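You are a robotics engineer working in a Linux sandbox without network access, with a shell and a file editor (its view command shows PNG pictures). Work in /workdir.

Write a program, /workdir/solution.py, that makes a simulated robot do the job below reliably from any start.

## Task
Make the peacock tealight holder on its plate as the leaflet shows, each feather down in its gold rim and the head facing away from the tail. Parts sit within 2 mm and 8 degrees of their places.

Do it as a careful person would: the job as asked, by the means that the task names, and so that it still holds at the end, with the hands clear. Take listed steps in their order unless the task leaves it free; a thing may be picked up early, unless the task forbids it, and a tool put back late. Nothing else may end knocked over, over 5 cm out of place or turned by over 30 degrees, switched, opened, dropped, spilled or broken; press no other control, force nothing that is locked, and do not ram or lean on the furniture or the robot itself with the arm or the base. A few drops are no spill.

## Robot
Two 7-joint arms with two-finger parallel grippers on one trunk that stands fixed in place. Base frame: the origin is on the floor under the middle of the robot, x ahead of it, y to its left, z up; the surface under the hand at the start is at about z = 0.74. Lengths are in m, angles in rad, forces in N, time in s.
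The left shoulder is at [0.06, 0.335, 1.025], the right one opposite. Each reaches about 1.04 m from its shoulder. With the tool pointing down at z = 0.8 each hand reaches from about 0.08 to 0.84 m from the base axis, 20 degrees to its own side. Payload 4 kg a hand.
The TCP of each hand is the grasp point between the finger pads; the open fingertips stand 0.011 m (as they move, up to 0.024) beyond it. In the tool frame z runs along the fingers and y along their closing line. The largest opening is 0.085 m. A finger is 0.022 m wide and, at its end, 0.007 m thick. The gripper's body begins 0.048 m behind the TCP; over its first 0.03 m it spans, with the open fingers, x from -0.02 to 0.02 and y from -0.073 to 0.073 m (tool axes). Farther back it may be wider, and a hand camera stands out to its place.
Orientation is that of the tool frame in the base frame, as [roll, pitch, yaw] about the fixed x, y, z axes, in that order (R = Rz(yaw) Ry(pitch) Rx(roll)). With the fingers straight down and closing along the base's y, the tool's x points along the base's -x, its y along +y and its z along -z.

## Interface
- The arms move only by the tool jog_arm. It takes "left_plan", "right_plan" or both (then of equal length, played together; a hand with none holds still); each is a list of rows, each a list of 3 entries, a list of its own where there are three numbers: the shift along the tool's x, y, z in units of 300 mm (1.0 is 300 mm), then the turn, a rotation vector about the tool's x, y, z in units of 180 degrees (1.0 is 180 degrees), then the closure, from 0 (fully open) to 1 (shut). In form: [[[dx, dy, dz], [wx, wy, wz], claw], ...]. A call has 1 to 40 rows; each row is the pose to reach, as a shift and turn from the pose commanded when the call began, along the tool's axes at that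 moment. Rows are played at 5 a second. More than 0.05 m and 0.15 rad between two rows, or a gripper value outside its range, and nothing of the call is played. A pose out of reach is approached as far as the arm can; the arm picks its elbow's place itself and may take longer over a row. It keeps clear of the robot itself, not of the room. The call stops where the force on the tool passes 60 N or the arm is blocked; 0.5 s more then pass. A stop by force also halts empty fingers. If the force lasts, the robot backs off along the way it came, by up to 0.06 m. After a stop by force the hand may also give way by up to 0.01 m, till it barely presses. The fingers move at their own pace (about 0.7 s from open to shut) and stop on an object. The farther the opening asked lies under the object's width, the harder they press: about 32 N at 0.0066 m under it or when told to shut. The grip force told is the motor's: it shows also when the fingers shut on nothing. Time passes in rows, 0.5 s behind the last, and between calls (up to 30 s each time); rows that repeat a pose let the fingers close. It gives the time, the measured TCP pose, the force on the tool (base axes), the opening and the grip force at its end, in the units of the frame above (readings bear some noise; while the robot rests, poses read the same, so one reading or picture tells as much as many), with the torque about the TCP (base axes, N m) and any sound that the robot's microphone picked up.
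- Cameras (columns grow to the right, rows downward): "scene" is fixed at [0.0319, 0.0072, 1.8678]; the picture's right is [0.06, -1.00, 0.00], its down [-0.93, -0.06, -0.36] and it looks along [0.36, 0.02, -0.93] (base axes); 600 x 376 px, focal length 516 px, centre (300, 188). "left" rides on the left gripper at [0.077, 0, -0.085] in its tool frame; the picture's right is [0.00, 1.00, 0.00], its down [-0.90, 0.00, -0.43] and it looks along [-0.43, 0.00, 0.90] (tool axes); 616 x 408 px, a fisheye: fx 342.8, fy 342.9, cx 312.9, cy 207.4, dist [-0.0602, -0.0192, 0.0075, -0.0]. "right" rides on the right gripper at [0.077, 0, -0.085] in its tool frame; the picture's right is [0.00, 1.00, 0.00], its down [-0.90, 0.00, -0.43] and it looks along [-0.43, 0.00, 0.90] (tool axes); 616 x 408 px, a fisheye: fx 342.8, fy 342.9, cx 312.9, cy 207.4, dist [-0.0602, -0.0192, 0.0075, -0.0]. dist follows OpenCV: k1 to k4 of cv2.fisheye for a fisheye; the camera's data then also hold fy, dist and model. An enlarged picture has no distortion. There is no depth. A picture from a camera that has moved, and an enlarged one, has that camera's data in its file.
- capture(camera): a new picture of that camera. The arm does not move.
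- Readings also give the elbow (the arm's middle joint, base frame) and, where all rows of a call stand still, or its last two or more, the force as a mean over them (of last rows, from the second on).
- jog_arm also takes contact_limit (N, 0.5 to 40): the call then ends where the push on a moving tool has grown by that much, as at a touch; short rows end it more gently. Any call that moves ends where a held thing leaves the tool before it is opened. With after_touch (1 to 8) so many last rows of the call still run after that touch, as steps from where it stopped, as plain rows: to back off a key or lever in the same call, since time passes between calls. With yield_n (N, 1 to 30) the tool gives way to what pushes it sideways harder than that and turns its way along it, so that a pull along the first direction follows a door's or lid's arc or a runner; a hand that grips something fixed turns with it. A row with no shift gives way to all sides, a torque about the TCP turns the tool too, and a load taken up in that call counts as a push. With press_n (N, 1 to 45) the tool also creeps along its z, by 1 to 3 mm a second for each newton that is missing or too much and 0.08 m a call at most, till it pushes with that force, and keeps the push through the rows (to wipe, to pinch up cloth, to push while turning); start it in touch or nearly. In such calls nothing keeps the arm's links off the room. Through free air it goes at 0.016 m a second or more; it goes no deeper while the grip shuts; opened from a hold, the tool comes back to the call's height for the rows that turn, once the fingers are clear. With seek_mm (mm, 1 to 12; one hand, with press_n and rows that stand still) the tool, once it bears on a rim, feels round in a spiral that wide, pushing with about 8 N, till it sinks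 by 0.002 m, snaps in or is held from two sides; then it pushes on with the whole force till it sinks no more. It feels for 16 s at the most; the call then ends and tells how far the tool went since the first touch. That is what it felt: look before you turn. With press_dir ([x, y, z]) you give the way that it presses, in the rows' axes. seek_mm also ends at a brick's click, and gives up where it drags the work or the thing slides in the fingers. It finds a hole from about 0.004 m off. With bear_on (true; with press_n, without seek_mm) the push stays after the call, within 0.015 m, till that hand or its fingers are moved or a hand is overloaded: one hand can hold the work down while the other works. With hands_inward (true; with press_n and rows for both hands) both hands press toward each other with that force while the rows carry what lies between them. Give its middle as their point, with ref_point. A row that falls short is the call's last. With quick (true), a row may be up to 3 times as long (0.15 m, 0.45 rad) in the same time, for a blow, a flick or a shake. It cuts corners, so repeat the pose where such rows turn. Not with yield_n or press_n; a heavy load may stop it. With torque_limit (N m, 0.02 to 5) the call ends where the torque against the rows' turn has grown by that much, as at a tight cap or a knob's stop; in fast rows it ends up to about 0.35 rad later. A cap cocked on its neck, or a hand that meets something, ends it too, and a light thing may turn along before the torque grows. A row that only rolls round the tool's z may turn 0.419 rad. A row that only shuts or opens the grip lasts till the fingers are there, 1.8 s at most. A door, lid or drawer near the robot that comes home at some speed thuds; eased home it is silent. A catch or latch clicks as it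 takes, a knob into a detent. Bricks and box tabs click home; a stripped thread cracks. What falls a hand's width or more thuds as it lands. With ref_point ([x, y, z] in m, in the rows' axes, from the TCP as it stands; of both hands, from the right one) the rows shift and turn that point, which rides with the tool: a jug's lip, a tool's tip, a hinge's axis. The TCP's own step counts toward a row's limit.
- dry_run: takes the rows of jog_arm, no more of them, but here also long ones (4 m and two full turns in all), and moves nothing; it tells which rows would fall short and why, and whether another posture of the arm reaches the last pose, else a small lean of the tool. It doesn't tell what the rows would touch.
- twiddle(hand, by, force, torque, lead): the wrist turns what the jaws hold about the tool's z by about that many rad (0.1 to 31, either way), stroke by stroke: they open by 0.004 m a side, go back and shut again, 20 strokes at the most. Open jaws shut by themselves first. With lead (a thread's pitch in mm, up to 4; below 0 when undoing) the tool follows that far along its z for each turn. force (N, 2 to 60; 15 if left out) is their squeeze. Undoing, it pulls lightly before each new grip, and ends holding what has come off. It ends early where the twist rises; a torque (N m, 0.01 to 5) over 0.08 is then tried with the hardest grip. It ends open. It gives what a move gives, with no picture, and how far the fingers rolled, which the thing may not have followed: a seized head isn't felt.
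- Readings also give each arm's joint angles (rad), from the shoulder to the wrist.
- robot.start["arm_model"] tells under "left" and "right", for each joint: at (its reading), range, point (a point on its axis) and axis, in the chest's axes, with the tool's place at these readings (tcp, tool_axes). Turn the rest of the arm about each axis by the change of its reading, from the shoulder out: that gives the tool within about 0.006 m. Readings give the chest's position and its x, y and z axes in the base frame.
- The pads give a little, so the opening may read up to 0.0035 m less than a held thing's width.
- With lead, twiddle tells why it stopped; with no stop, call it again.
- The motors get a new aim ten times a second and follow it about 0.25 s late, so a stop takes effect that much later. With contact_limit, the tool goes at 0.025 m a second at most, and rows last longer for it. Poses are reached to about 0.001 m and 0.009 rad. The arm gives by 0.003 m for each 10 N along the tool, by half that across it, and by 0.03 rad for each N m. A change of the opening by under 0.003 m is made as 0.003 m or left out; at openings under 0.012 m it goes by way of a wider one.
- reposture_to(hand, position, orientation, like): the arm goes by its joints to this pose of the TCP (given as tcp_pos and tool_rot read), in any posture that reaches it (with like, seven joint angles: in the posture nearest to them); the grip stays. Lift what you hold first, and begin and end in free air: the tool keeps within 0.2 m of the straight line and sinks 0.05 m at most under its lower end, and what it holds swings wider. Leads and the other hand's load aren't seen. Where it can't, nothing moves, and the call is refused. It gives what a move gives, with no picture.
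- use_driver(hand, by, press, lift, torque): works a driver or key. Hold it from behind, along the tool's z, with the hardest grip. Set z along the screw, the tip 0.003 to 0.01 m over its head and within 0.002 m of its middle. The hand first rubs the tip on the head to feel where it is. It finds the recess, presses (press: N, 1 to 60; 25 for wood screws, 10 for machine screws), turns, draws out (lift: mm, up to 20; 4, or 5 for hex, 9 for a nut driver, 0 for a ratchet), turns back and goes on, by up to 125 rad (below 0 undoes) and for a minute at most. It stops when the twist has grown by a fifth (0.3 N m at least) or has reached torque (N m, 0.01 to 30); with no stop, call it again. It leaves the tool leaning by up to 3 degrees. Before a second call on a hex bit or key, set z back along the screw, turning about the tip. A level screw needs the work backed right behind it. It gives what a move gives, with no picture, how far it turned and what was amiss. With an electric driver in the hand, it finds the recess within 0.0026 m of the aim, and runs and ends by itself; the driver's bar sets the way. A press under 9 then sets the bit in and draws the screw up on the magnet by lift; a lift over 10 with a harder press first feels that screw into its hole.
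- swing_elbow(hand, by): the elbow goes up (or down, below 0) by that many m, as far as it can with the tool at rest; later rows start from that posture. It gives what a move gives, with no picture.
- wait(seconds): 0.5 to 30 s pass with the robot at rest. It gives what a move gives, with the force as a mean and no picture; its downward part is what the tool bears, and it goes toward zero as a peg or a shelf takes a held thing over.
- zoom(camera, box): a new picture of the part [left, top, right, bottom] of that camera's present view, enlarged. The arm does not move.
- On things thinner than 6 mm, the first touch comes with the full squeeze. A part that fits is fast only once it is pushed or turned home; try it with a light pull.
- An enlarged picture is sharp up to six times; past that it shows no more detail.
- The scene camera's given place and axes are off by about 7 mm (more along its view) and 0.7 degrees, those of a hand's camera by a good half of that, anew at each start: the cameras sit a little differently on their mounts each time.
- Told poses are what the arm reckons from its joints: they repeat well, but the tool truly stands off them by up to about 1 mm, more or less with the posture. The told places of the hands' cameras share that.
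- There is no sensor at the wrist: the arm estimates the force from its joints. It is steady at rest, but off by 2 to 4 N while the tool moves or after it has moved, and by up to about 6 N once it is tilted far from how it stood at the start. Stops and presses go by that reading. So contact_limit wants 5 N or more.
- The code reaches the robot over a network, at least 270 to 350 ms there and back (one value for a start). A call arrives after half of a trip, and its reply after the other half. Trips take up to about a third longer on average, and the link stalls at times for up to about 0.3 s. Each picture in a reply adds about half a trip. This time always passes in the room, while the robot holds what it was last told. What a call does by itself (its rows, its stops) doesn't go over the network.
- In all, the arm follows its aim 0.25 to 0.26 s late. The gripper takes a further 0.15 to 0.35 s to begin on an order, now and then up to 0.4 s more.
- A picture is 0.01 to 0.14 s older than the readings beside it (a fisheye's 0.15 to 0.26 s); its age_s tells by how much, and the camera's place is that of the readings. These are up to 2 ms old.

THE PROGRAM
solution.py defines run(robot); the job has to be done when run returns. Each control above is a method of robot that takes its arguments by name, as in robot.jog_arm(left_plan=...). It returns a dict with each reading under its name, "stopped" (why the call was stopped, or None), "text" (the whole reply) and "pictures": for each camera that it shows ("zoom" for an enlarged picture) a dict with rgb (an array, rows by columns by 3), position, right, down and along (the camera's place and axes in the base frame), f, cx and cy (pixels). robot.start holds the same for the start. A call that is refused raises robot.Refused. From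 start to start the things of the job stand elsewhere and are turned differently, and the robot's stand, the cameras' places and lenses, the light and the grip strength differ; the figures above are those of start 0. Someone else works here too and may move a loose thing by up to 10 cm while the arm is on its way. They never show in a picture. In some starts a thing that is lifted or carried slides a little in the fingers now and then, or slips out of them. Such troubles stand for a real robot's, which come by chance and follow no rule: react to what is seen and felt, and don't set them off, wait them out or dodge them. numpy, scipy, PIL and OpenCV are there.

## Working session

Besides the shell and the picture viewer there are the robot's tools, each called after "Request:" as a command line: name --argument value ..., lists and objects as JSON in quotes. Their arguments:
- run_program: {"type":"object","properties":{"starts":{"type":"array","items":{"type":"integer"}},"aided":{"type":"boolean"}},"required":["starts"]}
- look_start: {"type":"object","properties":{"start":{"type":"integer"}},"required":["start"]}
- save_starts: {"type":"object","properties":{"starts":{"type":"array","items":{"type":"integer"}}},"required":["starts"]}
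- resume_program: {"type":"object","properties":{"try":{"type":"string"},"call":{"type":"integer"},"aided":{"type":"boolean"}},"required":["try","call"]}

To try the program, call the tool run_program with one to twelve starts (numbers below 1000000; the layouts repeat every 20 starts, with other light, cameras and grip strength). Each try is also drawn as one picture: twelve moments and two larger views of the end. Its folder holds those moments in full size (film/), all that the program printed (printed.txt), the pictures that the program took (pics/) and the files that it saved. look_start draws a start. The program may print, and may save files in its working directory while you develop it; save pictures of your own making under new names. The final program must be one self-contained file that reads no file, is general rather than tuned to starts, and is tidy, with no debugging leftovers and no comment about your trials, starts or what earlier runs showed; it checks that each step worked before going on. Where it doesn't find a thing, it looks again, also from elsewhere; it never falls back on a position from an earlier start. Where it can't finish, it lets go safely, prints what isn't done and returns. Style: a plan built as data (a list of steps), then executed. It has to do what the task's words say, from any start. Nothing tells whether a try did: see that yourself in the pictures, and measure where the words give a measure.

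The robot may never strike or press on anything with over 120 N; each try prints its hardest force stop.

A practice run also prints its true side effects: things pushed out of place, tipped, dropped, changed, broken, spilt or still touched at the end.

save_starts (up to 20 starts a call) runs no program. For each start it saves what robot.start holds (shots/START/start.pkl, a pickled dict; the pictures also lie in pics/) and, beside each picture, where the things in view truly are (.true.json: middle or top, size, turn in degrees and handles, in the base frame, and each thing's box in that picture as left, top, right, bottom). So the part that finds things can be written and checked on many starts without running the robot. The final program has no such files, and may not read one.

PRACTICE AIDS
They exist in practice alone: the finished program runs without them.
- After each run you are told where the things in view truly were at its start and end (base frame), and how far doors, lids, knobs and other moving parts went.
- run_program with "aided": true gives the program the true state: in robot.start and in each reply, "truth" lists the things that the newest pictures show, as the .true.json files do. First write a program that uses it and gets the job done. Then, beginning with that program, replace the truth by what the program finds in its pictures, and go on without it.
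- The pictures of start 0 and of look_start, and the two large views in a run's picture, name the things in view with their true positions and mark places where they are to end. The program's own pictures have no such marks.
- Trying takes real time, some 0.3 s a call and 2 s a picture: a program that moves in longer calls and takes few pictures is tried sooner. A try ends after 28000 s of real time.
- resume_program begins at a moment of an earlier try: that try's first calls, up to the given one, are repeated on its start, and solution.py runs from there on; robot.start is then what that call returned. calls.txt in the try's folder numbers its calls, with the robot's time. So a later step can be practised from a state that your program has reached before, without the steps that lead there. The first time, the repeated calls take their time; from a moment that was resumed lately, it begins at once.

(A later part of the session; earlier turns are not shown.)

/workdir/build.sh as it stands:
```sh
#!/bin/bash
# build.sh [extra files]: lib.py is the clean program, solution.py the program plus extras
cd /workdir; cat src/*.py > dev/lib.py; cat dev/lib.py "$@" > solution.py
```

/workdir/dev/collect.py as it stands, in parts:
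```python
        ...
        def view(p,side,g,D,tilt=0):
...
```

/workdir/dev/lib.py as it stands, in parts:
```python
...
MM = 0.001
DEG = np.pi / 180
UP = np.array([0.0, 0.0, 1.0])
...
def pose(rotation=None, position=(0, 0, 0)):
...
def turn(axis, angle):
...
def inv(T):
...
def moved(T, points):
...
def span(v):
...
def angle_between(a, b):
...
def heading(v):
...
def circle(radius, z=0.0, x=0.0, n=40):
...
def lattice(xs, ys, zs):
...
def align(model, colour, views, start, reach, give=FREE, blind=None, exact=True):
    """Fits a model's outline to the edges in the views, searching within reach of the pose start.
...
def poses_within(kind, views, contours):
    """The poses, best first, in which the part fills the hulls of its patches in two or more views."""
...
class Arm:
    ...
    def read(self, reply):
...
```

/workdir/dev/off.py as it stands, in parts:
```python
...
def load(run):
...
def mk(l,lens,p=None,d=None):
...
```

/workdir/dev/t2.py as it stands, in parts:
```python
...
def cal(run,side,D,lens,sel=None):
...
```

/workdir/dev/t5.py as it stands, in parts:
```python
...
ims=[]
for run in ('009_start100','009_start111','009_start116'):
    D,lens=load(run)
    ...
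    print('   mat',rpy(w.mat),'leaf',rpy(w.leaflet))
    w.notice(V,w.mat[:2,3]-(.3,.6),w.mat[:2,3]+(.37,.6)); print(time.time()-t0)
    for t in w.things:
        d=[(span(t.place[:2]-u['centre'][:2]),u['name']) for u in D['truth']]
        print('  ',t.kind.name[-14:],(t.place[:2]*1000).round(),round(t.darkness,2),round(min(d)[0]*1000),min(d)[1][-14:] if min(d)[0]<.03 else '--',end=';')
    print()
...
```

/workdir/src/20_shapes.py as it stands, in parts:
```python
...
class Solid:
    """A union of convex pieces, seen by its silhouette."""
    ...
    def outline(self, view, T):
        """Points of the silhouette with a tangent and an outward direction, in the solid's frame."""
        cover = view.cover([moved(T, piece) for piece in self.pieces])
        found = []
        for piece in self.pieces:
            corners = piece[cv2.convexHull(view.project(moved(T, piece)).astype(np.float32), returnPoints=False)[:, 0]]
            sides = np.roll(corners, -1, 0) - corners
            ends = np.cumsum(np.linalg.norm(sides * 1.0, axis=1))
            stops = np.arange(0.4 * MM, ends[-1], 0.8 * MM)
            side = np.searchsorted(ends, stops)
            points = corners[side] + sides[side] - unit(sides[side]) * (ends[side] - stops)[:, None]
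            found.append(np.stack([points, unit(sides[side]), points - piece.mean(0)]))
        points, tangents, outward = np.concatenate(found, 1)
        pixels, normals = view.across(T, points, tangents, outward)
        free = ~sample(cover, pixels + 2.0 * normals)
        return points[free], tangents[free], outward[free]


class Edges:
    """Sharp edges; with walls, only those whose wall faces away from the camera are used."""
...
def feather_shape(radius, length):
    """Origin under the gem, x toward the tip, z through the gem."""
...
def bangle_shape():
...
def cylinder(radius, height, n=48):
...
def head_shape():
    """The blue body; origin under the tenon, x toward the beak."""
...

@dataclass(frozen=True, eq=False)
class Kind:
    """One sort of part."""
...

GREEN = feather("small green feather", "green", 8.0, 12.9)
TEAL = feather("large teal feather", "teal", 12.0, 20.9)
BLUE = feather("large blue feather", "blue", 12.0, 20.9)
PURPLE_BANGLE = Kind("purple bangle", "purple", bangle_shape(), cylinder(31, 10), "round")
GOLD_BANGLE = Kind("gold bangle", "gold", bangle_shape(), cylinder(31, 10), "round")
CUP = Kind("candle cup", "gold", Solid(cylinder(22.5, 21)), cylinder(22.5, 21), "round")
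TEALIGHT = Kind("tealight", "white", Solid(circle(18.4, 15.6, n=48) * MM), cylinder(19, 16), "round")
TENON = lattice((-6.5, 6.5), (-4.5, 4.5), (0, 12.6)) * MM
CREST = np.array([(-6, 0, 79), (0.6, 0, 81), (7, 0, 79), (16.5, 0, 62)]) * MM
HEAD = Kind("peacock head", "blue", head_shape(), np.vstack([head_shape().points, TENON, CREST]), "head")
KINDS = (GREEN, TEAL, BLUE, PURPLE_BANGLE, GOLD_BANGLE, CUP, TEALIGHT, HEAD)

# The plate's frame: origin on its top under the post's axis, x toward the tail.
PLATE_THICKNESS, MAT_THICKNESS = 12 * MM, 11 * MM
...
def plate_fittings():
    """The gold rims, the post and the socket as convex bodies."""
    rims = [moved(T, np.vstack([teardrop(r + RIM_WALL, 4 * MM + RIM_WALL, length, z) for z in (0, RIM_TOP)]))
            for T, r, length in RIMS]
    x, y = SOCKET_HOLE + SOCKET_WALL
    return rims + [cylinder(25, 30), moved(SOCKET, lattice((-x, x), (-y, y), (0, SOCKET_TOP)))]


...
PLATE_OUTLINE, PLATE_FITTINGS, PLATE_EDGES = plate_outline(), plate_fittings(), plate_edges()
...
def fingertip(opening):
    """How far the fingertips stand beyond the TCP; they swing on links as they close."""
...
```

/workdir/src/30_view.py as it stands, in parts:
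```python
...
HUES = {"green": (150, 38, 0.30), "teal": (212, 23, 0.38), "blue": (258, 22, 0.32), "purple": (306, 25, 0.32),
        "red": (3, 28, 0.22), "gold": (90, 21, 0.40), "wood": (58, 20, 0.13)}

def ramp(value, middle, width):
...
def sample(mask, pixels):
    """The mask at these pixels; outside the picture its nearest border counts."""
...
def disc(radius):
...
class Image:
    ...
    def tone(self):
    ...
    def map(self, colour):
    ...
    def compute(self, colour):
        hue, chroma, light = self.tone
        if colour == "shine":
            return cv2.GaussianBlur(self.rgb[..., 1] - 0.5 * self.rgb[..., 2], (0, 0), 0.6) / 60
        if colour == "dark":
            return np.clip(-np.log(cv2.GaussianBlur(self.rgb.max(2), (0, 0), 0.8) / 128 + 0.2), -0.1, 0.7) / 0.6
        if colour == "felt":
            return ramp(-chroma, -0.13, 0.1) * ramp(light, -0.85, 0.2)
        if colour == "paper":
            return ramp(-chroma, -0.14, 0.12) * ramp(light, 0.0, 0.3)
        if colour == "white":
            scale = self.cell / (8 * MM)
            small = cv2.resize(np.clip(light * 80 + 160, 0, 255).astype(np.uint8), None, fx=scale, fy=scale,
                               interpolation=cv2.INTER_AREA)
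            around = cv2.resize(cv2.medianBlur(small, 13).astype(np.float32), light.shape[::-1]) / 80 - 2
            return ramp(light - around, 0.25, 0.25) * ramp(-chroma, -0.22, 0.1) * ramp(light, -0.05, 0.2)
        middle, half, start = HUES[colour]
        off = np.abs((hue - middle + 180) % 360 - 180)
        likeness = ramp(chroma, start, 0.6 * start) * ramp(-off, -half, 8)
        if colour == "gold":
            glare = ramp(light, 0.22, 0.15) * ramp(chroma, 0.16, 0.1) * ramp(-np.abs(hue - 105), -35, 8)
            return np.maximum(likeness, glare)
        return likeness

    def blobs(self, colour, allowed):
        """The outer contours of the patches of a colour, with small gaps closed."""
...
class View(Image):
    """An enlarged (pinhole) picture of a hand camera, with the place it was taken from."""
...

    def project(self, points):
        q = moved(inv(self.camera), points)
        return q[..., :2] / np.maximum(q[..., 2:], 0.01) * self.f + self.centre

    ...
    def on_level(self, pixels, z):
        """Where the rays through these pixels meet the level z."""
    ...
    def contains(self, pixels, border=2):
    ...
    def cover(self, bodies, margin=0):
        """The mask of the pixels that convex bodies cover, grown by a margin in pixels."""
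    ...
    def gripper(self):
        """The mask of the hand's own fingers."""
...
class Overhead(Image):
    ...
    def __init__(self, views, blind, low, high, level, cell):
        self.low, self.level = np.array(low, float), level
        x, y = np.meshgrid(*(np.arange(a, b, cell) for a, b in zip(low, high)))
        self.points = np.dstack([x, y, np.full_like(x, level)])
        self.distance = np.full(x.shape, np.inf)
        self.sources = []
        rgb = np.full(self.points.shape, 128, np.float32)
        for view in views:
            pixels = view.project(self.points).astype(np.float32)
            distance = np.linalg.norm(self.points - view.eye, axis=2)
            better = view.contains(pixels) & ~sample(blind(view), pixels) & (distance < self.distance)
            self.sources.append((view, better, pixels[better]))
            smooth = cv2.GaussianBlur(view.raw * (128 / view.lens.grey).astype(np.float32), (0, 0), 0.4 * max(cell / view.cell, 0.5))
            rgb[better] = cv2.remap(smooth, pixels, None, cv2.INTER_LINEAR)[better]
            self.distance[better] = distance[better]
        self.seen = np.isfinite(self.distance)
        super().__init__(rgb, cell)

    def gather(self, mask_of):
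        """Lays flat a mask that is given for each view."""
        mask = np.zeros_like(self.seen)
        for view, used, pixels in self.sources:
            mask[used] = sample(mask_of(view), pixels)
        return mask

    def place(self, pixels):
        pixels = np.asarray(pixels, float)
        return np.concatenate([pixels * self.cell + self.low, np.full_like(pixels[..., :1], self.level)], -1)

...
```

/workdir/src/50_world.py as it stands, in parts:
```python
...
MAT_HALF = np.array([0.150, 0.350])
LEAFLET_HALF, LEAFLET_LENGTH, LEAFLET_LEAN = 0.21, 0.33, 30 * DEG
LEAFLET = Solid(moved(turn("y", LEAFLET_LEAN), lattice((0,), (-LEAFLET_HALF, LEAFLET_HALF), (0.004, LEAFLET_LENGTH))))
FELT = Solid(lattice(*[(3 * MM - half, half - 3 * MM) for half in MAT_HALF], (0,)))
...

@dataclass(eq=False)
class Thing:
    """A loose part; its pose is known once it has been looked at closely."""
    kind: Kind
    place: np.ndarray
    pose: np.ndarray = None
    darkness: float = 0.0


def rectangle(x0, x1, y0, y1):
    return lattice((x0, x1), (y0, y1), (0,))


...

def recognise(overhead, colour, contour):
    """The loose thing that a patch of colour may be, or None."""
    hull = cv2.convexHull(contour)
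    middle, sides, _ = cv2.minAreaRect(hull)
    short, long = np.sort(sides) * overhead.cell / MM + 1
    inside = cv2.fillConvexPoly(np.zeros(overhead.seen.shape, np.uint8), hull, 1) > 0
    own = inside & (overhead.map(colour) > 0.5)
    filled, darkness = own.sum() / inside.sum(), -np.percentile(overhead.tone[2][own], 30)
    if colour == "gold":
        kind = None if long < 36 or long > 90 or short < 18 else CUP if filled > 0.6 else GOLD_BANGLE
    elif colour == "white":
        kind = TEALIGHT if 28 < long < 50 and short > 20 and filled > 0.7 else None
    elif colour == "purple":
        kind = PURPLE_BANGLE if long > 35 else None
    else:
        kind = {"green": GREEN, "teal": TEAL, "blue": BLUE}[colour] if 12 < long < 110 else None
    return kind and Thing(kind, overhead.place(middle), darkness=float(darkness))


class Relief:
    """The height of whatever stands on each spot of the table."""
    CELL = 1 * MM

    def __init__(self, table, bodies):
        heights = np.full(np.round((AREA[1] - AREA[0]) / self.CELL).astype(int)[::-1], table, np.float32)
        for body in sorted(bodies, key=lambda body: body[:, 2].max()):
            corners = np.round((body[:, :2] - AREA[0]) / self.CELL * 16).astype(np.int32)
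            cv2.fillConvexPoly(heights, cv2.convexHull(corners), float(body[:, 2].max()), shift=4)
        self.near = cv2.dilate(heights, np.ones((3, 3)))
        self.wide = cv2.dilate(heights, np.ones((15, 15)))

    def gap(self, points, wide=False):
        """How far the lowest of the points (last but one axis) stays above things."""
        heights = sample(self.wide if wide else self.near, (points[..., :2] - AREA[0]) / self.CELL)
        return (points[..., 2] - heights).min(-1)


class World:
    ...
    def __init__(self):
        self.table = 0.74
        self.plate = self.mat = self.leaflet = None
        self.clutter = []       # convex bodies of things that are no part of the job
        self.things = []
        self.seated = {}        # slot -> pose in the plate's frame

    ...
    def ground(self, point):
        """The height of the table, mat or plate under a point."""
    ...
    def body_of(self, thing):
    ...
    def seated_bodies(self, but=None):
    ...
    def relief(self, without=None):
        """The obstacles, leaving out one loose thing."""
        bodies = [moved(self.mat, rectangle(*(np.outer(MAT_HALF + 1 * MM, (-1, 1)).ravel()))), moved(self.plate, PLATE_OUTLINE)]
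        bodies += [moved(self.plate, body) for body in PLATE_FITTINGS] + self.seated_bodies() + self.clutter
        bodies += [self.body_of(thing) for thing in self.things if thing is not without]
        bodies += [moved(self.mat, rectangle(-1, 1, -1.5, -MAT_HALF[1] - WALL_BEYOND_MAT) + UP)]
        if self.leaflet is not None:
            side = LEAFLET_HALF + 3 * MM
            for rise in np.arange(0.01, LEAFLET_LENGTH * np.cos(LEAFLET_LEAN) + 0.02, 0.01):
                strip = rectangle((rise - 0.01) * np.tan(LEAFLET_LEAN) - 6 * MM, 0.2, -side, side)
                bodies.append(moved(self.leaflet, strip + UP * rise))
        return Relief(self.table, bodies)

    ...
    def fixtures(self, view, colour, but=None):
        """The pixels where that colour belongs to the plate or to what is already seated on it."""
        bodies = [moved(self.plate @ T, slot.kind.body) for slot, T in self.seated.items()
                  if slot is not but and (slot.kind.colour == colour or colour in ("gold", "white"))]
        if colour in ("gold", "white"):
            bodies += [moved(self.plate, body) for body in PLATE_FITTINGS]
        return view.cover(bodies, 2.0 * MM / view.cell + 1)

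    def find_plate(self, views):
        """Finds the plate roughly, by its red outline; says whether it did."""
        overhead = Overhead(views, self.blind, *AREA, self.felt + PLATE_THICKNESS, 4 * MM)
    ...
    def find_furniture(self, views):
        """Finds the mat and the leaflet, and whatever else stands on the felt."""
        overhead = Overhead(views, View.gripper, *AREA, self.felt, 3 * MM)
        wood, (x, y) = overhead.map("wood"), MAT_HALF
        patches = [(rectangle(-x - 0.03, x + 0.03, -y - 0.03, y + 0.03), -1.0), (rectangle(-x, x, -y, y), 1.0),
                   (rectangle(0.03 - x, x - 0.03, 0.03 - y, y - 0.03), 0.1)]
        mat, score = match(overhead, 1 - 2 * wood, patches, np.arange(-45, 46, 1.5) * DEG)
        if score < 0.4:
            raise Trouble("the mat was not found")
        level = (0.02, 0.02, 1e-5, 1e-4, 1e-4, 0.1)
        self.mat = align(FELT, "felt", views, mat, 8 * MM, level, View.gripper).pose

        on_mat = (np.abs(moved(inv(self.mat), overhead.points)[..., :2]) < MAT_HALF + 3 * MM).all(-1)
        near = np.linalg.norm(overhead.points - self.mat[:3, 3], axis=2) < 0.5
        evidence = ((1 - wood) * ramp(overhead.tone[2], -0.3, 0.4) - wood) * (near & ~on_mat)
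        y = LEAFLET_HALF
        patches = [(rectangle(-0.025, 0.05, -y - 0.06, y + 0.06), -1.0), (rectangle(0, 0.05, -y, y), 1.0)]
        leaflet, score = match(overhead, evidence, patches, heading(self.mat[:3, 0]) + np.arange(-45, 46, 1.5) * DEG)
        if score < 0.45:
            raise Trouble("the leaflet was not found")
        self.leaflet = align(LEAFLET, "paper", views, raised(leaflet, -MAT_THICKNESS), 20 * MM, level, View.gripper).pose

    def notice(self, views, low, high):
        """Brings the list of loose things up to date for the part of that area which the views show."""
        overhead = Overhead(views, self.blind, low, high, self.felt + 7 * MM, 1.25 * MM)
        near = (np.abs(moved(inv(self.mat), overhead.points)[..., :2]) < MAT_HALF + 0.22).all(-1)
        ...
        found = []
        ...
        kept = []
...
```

View /workdir/pics/m.png

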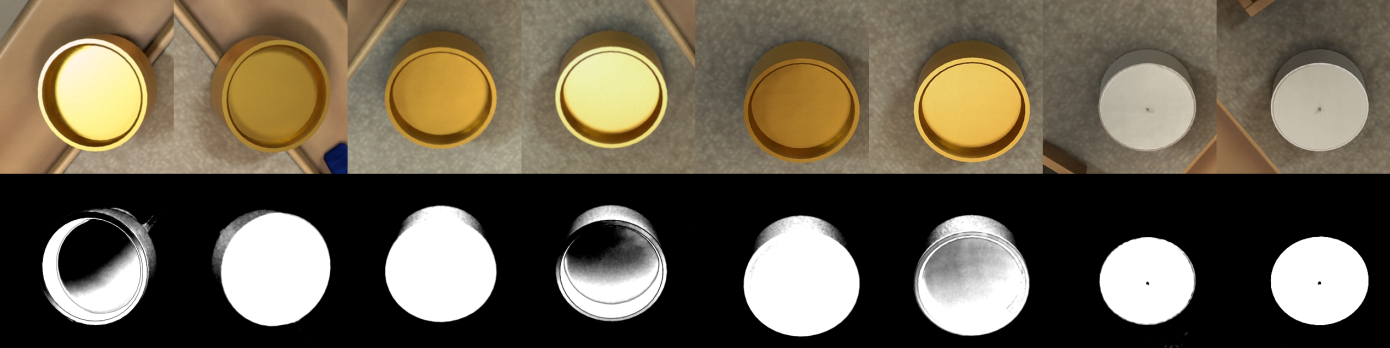

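```bash
cd /workdir; python - <<'E'
s=open('src/30_view.py').read()
s=s.replace('''            glare = ramp(light, 0.22, 0.15) * ramp(chroma, 0.16, 0.1) * ramp(-np.abs(hue - 105), -35, 8)
            return np.maximum(likeness, glare)''','''            r, g, b = cv2.split(self.rgb)
            return np.maximum(likeness, ramp(g, 180, 20) * ramp(g - b, 10, 12) * ramp(g - 0.75 * r - 0.25 * b, 0, 8))''')
s=s.replace('"gold": (90, 21, 0.40)','"gold": (91, 21, 0.34)')
s=s.replace('''        self.sources = []
''','').replace('''            self.sources.append((view, better, pixels[better]))
''','')
a=s.index('    def gather(self, mask_of)'); b=s.index('    def place(self, pixels)')
s=s[:a]+s[b:]
a=s.index('''
    def project(self, points):
        return (np.asarray(points)[..., :2] - self.low)''')
s=s[:a]+'\n\n'
s=s.replace("self.distance = np.full(x.shape, np.inf)","nearest = np.full(x.shape, np.inf)").replace("(distance < self.distance)","(distance < nearest)").replace("self.distance[better] = distance[better]","nearest[better] = distance[better]").replace("np.isfinite(self.distance)","np.isfinite(nearest)")
open('src/30_view.py','w').write(s)

s=open('src/20_shapes.py').read()
s=s.replace("np.linalg.norm(sides * 1.0, axis=1)","np.linalg.norm(sides, axis=1)")
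a=s.index('@dataclass(frozen=True, eq=False)\nclass Kind'); b=s.index("# The plate's frame")
s=s[:a]+'''def annulus(outer, inner, z):
    outward = circle(1.0, n=120)
    return Edges(np.vstack([outward * radius + UP * z for radius in (outer, inner)]) * MM,
                 np.cross(UP, np.vstack([outward, outward])), np.vstack([outward, -outward]), walls=False)


@dataclass(frozen=True)
class Hold:
    """A way to pinch a part: the closing line, the width across it, and the line along which the pads bear."""
    axis: np.ndarray
    width: float
    line: np.ndarray
    cost: float = 0.0


def hold(angle, width, x, low, high, cost=0.0):
    """A hold from the side, the closing line turned by angle from the part's y."""
    heights = np.arange(low, high + 0.1)
    return Hold(turn("z", angle * DEG)[:3, 1], width * MM, np.c_[x + 0 * heights, 0 * heights, heights] * MM, cost)


@dataclass(frozen=True, eq=False)
class Kind:
    """One sort of part."""
    name: str
    form: str               # "feather", "round" or "head"
    colour: str
    shape: Solid            # what a camera sees in that colour
    body: np.ndarray        # points whose hull is the whole part
    holds: tuple = ()
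    detail: tuple = None    # edges and their colour, where these show better than the silhouette

    @cached_property
    def middle(self):
        return (self.body.min(0) + self.body.max(0)) / 2

    @cached_property
    def radius(self):
        return float(np.linalg.norm(self.body - self.middle, axis=1).max())

    @property
    def outline(self):
        return self.detail or (self.shape, self.colour)


def feather(name, colour, radius, length):
    shape = feather_shape(radius, length)
    holds = [hold(angle, 2 * radius, 0, 1, 10, abs(angle) / 15) for angle in (0, -10, 10, -19, 19)]
    holds.append(hold(90, radius + length + 2.5, (length + 2.5 - radius) / 2, 1, 10, 5.0))
    for way in (np.array([-0.45, side * 0.89, 0]) for side in (1, -1)):
        holds.append(Hold(UP, 10.8 * MM, (way * np.arange(-radius, radius)[:, None] + UP * 5.4) * MM, 2.0))
    return Kind(name, "feather", colour, shape, shape.points, tuple(holds))


def round_part(name, colour, shape, radius, height, margin, detail=None):
    holds = tuple(hold(angle, 2 * radius, 0, margin, height - margin) for angle in range(0, 180, 15))
    return Kind(name, "round", colour, shape, cylinder(radius, height), holds, detail)


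GREEN = feather("small green feather", "green", 8.0, 12.9)
TEAL = feather("large teal feather", "teal", 12.0, 20.9)
BLUE = feather("large blue feather", "blue", 12.0, 20.9)
PURPLE_BANGLE = round_part("purple bangle", "purple", bangle_shape(), 31, 10, 1)
GOLD_BANGLE = round_part("gold bangle", "gold", bangle_shape(), 31, 10, 1)
CUP = round_part("candle cup", "gold", Solid(cylinder(22.3, 21)), 22.4, 21, 1, (annulus(22.3, 20.4, 21), "shine"))
TEALIGHT = round_part("tealight", "white", Solid(circle(18.8, 15.6, n=48) * MM), 19, 16, 1)
TENON = lattice((-6.5, 6.5), (-4.5, 4.5), (0, 12.6)) * MM
CREST = np.array([(-6, 0, 79), (0.6, 0, 81), (7, 0, 79), (16.5, 0, 62)]) * MM
HEAD = Kind("peacock head", "head", "blue", head_shape(), np.vstack([head_shape().points, TENON, CREST]),
            tuple(hold(angle, 22, 0.6, 19, 29, abs(angle) / 45) for angle in range(-75, 91, 15)))
STAND = Kind("wooden stand", "round", "wood", None, cylinder(15, 12))
PARTS = (GREEN, TEAL, BLUE, PURPLE_BANGLE, GOLD_BANGLE, CUP, TEALIGHT, HEAD)

'''+s[b:]
s=s.replace("return rims + [cylinder(25, 30),","return rims + [cylinder(26, 30),")
s=s.rstrip('\n')+'''


def finger_points(width, gap):
    """Points on the fingers' ends, from where they stand gap off a part to where they have closed on it."""
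    tip, points = fingertip(width), []
    for back, half, thickness in ((0, 9, 7.5), (2.5, 11, 7.5), (7, 11, 8), (11, 10, 14), (18, 11, 14), (26, 11, 15)):
        xs = np.linspace(-half, half, 6 if back < 1 else 2) * MM
        ys = width / 2 + np.linspace(0.7 * MM, gap + thickness * MM, 4)
        points.append(lattice(xs, np.r_[ys, -ys], (tip - back * MM,)))
    return np.vstack(points)


def hand_points(opening):
    """Points on the rest of the gripper, the camera and the wrist, with a margin."""
    tip, links = fingertip(opening), opening / 2 + np.array([0, 12, 24, 34]) * MM
    points = [lattice((-0.015, 0, 0.015), np.r_[links, -links], (tip - 0.038, tip - 0.052)),
              lattice((-0.02, 0, 0.02), np.linspace(-0.07, 0.07, 11), (-0.062, -0.078)),
              lattice((-0.02, 0, 0.02), np.linspace(-0.036, 0.036, 7), (-0.046,)),
              lattice(np.linspace(0.05, 0.098, 5), (-0.022, -0.007, 0.007, 0.022), (-0.074, -0.09, -0.11)),
              lattice((0.06, 0.085), (-0.045, -0.015, 0.015, 0.045), (-0.15, -0.19))]
    rings = ((0.04, 0.075), (0.04, 0.11), (0.05, 0.14), (0.05, 0.18), (0.05, 0.22), (0.055, 0.26), (0.065, 0.31), (0.065, 0.35))
    return np.vstack(points + [circle(radius, -back, n=20) for radius, back in rings])


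'''
open('src/20_shapes.py','w').write(s)

s=open('src/50_world.py').read()
s=s.replace("0.21, 0.33, 30 * DEG","0.21, 0.305, 30 * DEG")
a=s.index('@dataclass(eq=False)\nclass Thing'); b=s.index("def rectangle")
s=s[:a]+'''@dataclass(eq=False)
class Thing:
    """A loose thing; its pose is known once it has been looked at closely."""
    kind: Kind
    place: np.ndarray
    pose: np.ndarray = None
    distance: float = 0.0       # from how near it has been seen
    sightings: int = 1


'''+s[b:]
a=s.index('def recognise'); b=s.index("class Relief")
s=s[:a]+'''def recognise(view, colour, contour, level):
    """The loose thing that a patch of colour may be, or None."""
    hull = cv2.convexHull(contour)
    middle, sides, _ = cv2.minAreaRect((view.on_level(hull[:, 0], level)[:, :2] / MM).astype(np.float32))
    short, long = np.sort(sides) + view.cell / MM
    inside = cv2.fillConvexPoly(np.zeros(view.raw.shape[:2], np.uint8), hull, 1) > 0
    own = inside & (view.map(colour) > 0.5)
    filled, light = own.sum() / inside.sum(), np.percentile(view.tone[2][own], 30)
    if colour == "gold":
        kind = None if long < 36 or long > 90 or short < 18 else CUP if filled > 0.6 else GOLD_BANGLE
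    elif colour == "white":
        kind = TEALIGHT if 28 < long < 50 and short > 18 and filled > 0.7 else None
    elif colour == "purple":
        kind = PURPLE_BANGLE if long > 35 else None
    elif colour == "wood":
        kind = STAND if 18 < long < 38 and short > 14 else None
    elif colour == "blue" and (long > 48 or light < -1.5):
        kind = HEAD if 18 < long < 130 else None
    else:
        kind = {"green": GREEN, "teal": TEAL, "blue": BLUE}[colour] if 12 < long < 80 and short > 7 else None
    place = np.r_[np.array(middle) * MM, level]
    return kind and Thing(kind, place, distance=span(place - view.eye))


'''+s[b:]
s=s.replace('''        self.clutter = []       # convex bodies of things that are no part of the job
''','').replace(" + self.seated_bodies() + self.clutter"," + self.seated_bodies()")
s=s.replace('''"""Finds the mat and the leaflet, and whatever else stands on the felt."""''','''"""Finds the mat and the leaflet."""''')
s=s.replace('''        bodies += [self.body_of(thing) for thing in self.things if thing is not without]
''','''        bodies += [self.body_of(thing) for thing in self.things if without is None or not (
            thing is without or thing.pose is None and span((thing.place - without.place)[:2]) < 0.7 * without.kind.radius)]
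''')
s=s.replace('''        if colour in ("gold", "white"):
            bodies += [moved(self.plate, body) for body in PLATE_FITTINGS]
''','''        if colour in ("gold", "white"):
            bodies += [moved(self.plate, body) for body in PLATE_FITTINGS]
        if colour == "wood":
            felt = view.cover([moved(self.mat, FELT.points * (0.97, 0.985, 1))])
            return ~felt | view.cover([moved(self.plate, PLATE_OUTLINE * 1.05)])
''')
a=s.index('    def notice(')
s=s[:a]+'''    def sightings(self, view, colour, but=None):
        """The things of a colour that a view shows whole, each with its contour."""
        blind, found = self.blind(view), []
        edge = cv2.dilate(blind.astype(np.uint8), disc(2)) > 0
        for contour in view.blobs(colour, ~blind & ~self.fixtures(view, colour, but)):
            if not view.contains(contour).all() or sample(edge, contour).mean() > 0.15:
                continue
            rough = view.on_level(contour.mean(0), self.felt)
            if (np.abs(moved(inv(self.mat), rough)[:2]) < MAT_HALF + 0.24).all():
                thing = recognise(view, colour, contour, self.ground(rough) + 7 * MM)
                found += [(thing, contour)] if thing else []
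        return found

    def notice(self, view):
        """Brings the list of loose things up to date with a view."""
        blind = cv2.dilate(self.blind(view).astype(np.uint8), disc(0.02 / view.cell)) > 0
        missed = []
        for thing in self.things:
            rim = view.project(thing.place + circle(thing.kind.radius + 0.015, n=8))
            if span(thing.place - view.eye) < 0.32 and view.contains(rim).all() and not sample(blind, rim).any():
                missed.append(thing)
        for colour in ("green", "teal", "blue", "purple", "gold", "white", "wood"):
            for new, _ in self.sightings(view, colour):
                twins = [old for old in self.things if old.kind.colour == colour
                         and span((new.place - old.place)[:2]) < 0.6 * max(old.kind.radius, new.kind.radius) + 0.015 * new.distance + 3 * MM]
                if not twins:
                    self.things.append(new)
                    continue
                old = min(twins, key=lambda old: span(new.place - old.place))
                old.sightings += 1
                missed = [thing for thing in missed if thing is not old]
                if old.pose is None and new.distance < old.distance:
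                    old.kind, old.place, old.distance = new.kind, new.place, new.distance
        self.things = [thing for thing in self.things if thing not in missed]


'''
open('src/50_world.py','w').write(s)
E
./build.sh
python - <<'E'
s=open('/workdir/dev/t5.py').read()
s=s.replace("w.notice(V,w.mat[:2,3]-(.3,.6),w.mat[:2,3]+(.37,.6));","[w.notice(v) for v in V];").replace("round(t.darkness,2)","t.sightings").replace("t.kind.name[-14:]","t.kind.name[-12:-3]").replace("min(d)[1][-14:]","min(d)[1][-12:-3]")
open('/workdir/dev/t5.py','w').write(s)
E
cat > dev/t9.py <<'E'
from t2 import *
NAME={'small green feather':GREEN,'large teal feather':TEAL,'large blue feather':BLUE,'purple silk bangle':PURPLE_BANGLE,'gold silk bangle':GOLD_BANGLE,'candle cup':CUP,'tealight':TEALIGHT,'peacock head':HEAD}
for run in ('009_start100','009_start111'):
    D,lens=load(run)
    for side in lens: cal(run,side,D,lens)
    G={}
    for l in D['log']:
        if l['tag']=='part': G.setdefault((l['thing']['name'],tuple(l['thing']['centre']),l['thing']['tilt'],l['thing']['yaw']),[]).append(mk(l,lens,l['thing']['centre']))
    for (n,c,tilt,yaw),V in G.items():
        if len(V)<2: continue
        k=NAME[n]; t0=time.time()
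        B=[min(v.blobs(k.colour,~v.gripper()),key=lambda b:span(b.mean(0)-v.project(np.array(c)))-len(b)*.1) for v in V]
        r=poses_within(k,V,B); t1=time.time()
        F=[align(*k.outline,V,T,3*MM,blind=View.gripper) for a,T in r[:3]]
        f=max(F,key=lambda f:f.support)
        print(n[-14:],tilt,yaw,'hull',np.array([a for a,T in r[:3]])*1000,'sup',np.array([f.support for f in F]),(moved(f.pose,k.middle)-c)*1000,round(angle_between(f.pose[:3,2],UP)/DEG),round(heading(f.pose[:3,0])/DEG),round(t1-t0,2),round(time.time()-t1,2))
E
cd dev; python t5.py | cut -c1-1100; python t9.py
```

```text
009_start100 plate [392.  24. 763.   0.   0.   0.] mat [395.26  26.13 751.     0.    -0.     0.19] leaf [614.34  82.26 740.    -0.    -0.    -9.97] 1.4 0.3
   mat [394.12  25.94 751.59  -0.01  -0.    -0.12] leaf [612.95  82.39 740.6    0.    -0.    -9.63]
0.522324800491333
   reen feat [429. 360.] 4 105 --;   reen feat [432. 235.] 6 55 --;   reen feat [358. 266.] 5 44 --;   reen feat [223. 344.] 3 0 reen feat;   reen feat [256. 124.] 5 1 reen feat;   teal feat [462. 187.] 6 3 teal feat;   teal feat [339. 408.] 4 3 teal feat;   teal feat [347. 227.] 5 3 teal feat;   teal feat [282. 412.] 4 3 teal feat;   blue feat [539. 265.] 5 1 blue feat;   blue feat [306. 332.] 4 3 blue feat;   blue feat [232.  15.] 4 1 blue feat;   candle  [233. -42.] 3 6 candle ;   peacock h [ 423. -404.] 1 43 --;   urple ban [ 486. -336.] 2 28  silk ban;   urple ban [ 495. -360.] 5 2  silk ban;   urple ban [ 253. -163.] 5 1  silk ban;   gold ban [ 393. -189.] 4 20  silk ban;   teali [233. -51.] 1 5 candle ;   teali [184. 152.] 1 76 --;   wooden st [ 496. -260.] 5 101 --;   teali [ 534. -159.] 4 1 teali;   teali [192. 463.] 1 100 --;   peacock h [ 400. -376.] 3 12 peacock h;   urple ban [ 474. -372.] 2 26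  silk ban;   gold ban [ 357. -189.] 2 16  silk ban;   teali [ 258. -169.] 1 7  silk ban;
0.013110637664794922
009_start111 plate [448. -72. 763.   0.   0.   0.] mat [446.68 -75.15 751.    -0.01  -0.    -0.01] leaf [ 655.62 -124.87  740.     -0.     -0.     -0.79] 1.3 0.3
   mat [445.34 -75.27 751.38   0.    -0.     0.09] leaf [ 655.63 -125.86  740.39    0.     -0.     -0.16]
0.4964103698730469
   reen feat [514. 189.] 6 43 --;   reen feat [452. 174.] 6 0 reen feat;   reen feat [389. 105.] 6 63 --;   reen feat [331. 111.] 6 66 --;   reen feat [271. 221.] 5 2 reen feat;   teal feat [556. 180.] 6 2 teal feat;   teal feat [494. 251.] 6 1 teal feat;   teal feat [370. 198.] 6 2 teal feat;   teal feat [286.  62.] 5 2 teal feat;   blue feat [439. 315.] 5 4 blue feat;   blue feat [452. 106.] 7 1 blue feat;   urple ban [295. -69.] 7 1  silk ban;   blue feat [639. 189.] 5 3 blue feat;   blue feat [ 579. -477.] 4 8 peacock h;   urple ban [ 460. -346.] 6 2  silk ban;   gold ban [ 360. -430.] 4 4  silk ban;   candle  [ 330. -344.] 5 3 candle ;   teali [ 611. -334.] 4 13 teali;   teali [182. 132.] 1 125 --;   wooden st [ 548. -358.] 4 55 --;   teali [ 332. -345.] 1 4 candle ;   blue feat [ 576. -450.] 2 20 peacock h;
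0.008157968521118164
009_start116 plate [ 604. -164.  763.    0.    0. -176.] mat [ 547.79 -166.38  751.      0.     -0.     -0.16] leaf [ 748.1  -193.24  740.      0.     -0.      2.53] 1.3 0.3
   mat [ 547.79 -166.38  751.      0.     -0.     -0.16] leaf [ 748.1  -193.24  740.      0.     -0.      2.53]
0.5083293914794922
   reen feat [499. 213.] 6 93 --;   reen feat [394. 114.] 6 88 --;   reen feat [421. -42.] 8 9 reen feat;   teal feat [647.   9.] 6 6 teal feat;   teal feat [467.  63.] 7 7 teal feat;   blue feat [538. 131.] 7 4 blue feat;   blue feat [425. -80.] 8 12 blue feat;   reen feat [ 425. -159.] 6 13 reen feat;   reen feat [ 372. -227.] 6 74 --;   teal feat [636. 211.] 6 12 teal feat;   blue feat [787.  65.] 3 7 blue feat;   peacock h [ 609. -492.] 2 27 peacock h;   urple ban [ 558. -504.] 1 49 --;   urple ban [ 402. -366.] 5 11  silk ban;   candle  [ 553. -358.] 5 14 candle ;   teali [ 667. -104.] 1 111 --;   teali [187. 136.] 1 286 --;   wooden st [ 651. -451.] 5 44 --;   teal feat [594. 237.] 4 11 teal feat;   teali [ 667. -397.] 4 15 teali;   peacock h [ 611. -465.] 2 19 peacock h;   urple ban [ 600. -565.] 1 23  silk ban;   urple ban [ 582. -558.] 4 11  silk ban;   gold ban [ 461. -486.] 4 10  silk ban;   teali [ 679. -235.] 1 116 --;   teali [ 551. -360.] 1 11 candle ;
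0.007931947708129883
e teal feather 0 -48.0 hull [0.17 0.21 0.26] sup [0.89 0.89 0.89] [ 1.1  -0.33 -1.14] 0 132 0.08 0.1
e teal feather 0 32.0 hull [0.25 0.3  0.37] sup [0.94 0.95 0.46] [ 0.75  0.66 -1.18] 0 -148 0.09 0.1
candle cup 22 -100.0 hull [0.9  0.97 0.99] sup [0.96 0.96 0.62] [-0.23  0.25 -0.05] 22 -5 0.08 0.09
ld silk bangle 0 -2.0 hull [0.12 0.12 0.12] sup [0.7  0.72 0.71] [-0.79  0.14  0.81] 1 2 0.09 0.33
peacock head 0 1.0 hull [0.73 0.73 0.75] sup [0.36 0.65 0.36] [-0.43  1.01  0.79] 0 -89 0.1 0.13
e blue feather 90 94.0 hull [0.13 0.13 0.5 ] sup [0.87 0.86 0.51] [-0.96  0.19 -0.02] 93 -87 0.09 0.1
le silk bangle 0 89.0 hull [0.1  0.11 0.11] sup [0.69 0.68 0.68] [-0.84  0.4   0.32] 2 -6 0.07 0.32
le silk bangle 21 -109.0 hull [0.08 0.08 0.09] sup [0.74 0.74 0.74] [ 0.04 -1.31  0.79] 21 -1 0.06 0.31
e teal feather 24 -154.0 hull [0.22 0.26 0.39] sup [0.96 0.63 0.65] [-0.38 -0.98 -0.68] 24 26 0.07 0.1
e teal feather 0 69.0 hull [0.15 0.16 0.26] sup [0.98 0.98 0.98] [ 0.02 -0.44 -0.4 ] 0 -111 0.08 0.09
ld silk bangle 18 -79.0 hull [0.19 0.19 0.19] sup [0.67 0.68 0.68] [ 2.34 -0.34 -0.7 ] 18 4 0.07 0.32
candle cup 0 -161.0 hull [0.38 0.4  0.55] sup [0.93 0.   0.93] [ 2.19  0.49 -0.69] 1 -1 0.06 0.09
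le silk bangle 0 83.0 hull [0.1 0.1 0.1] sup [0.71 0.71 0.71] [ 2.23  0.55 -0.22] 2 4 0.07 0.32
```

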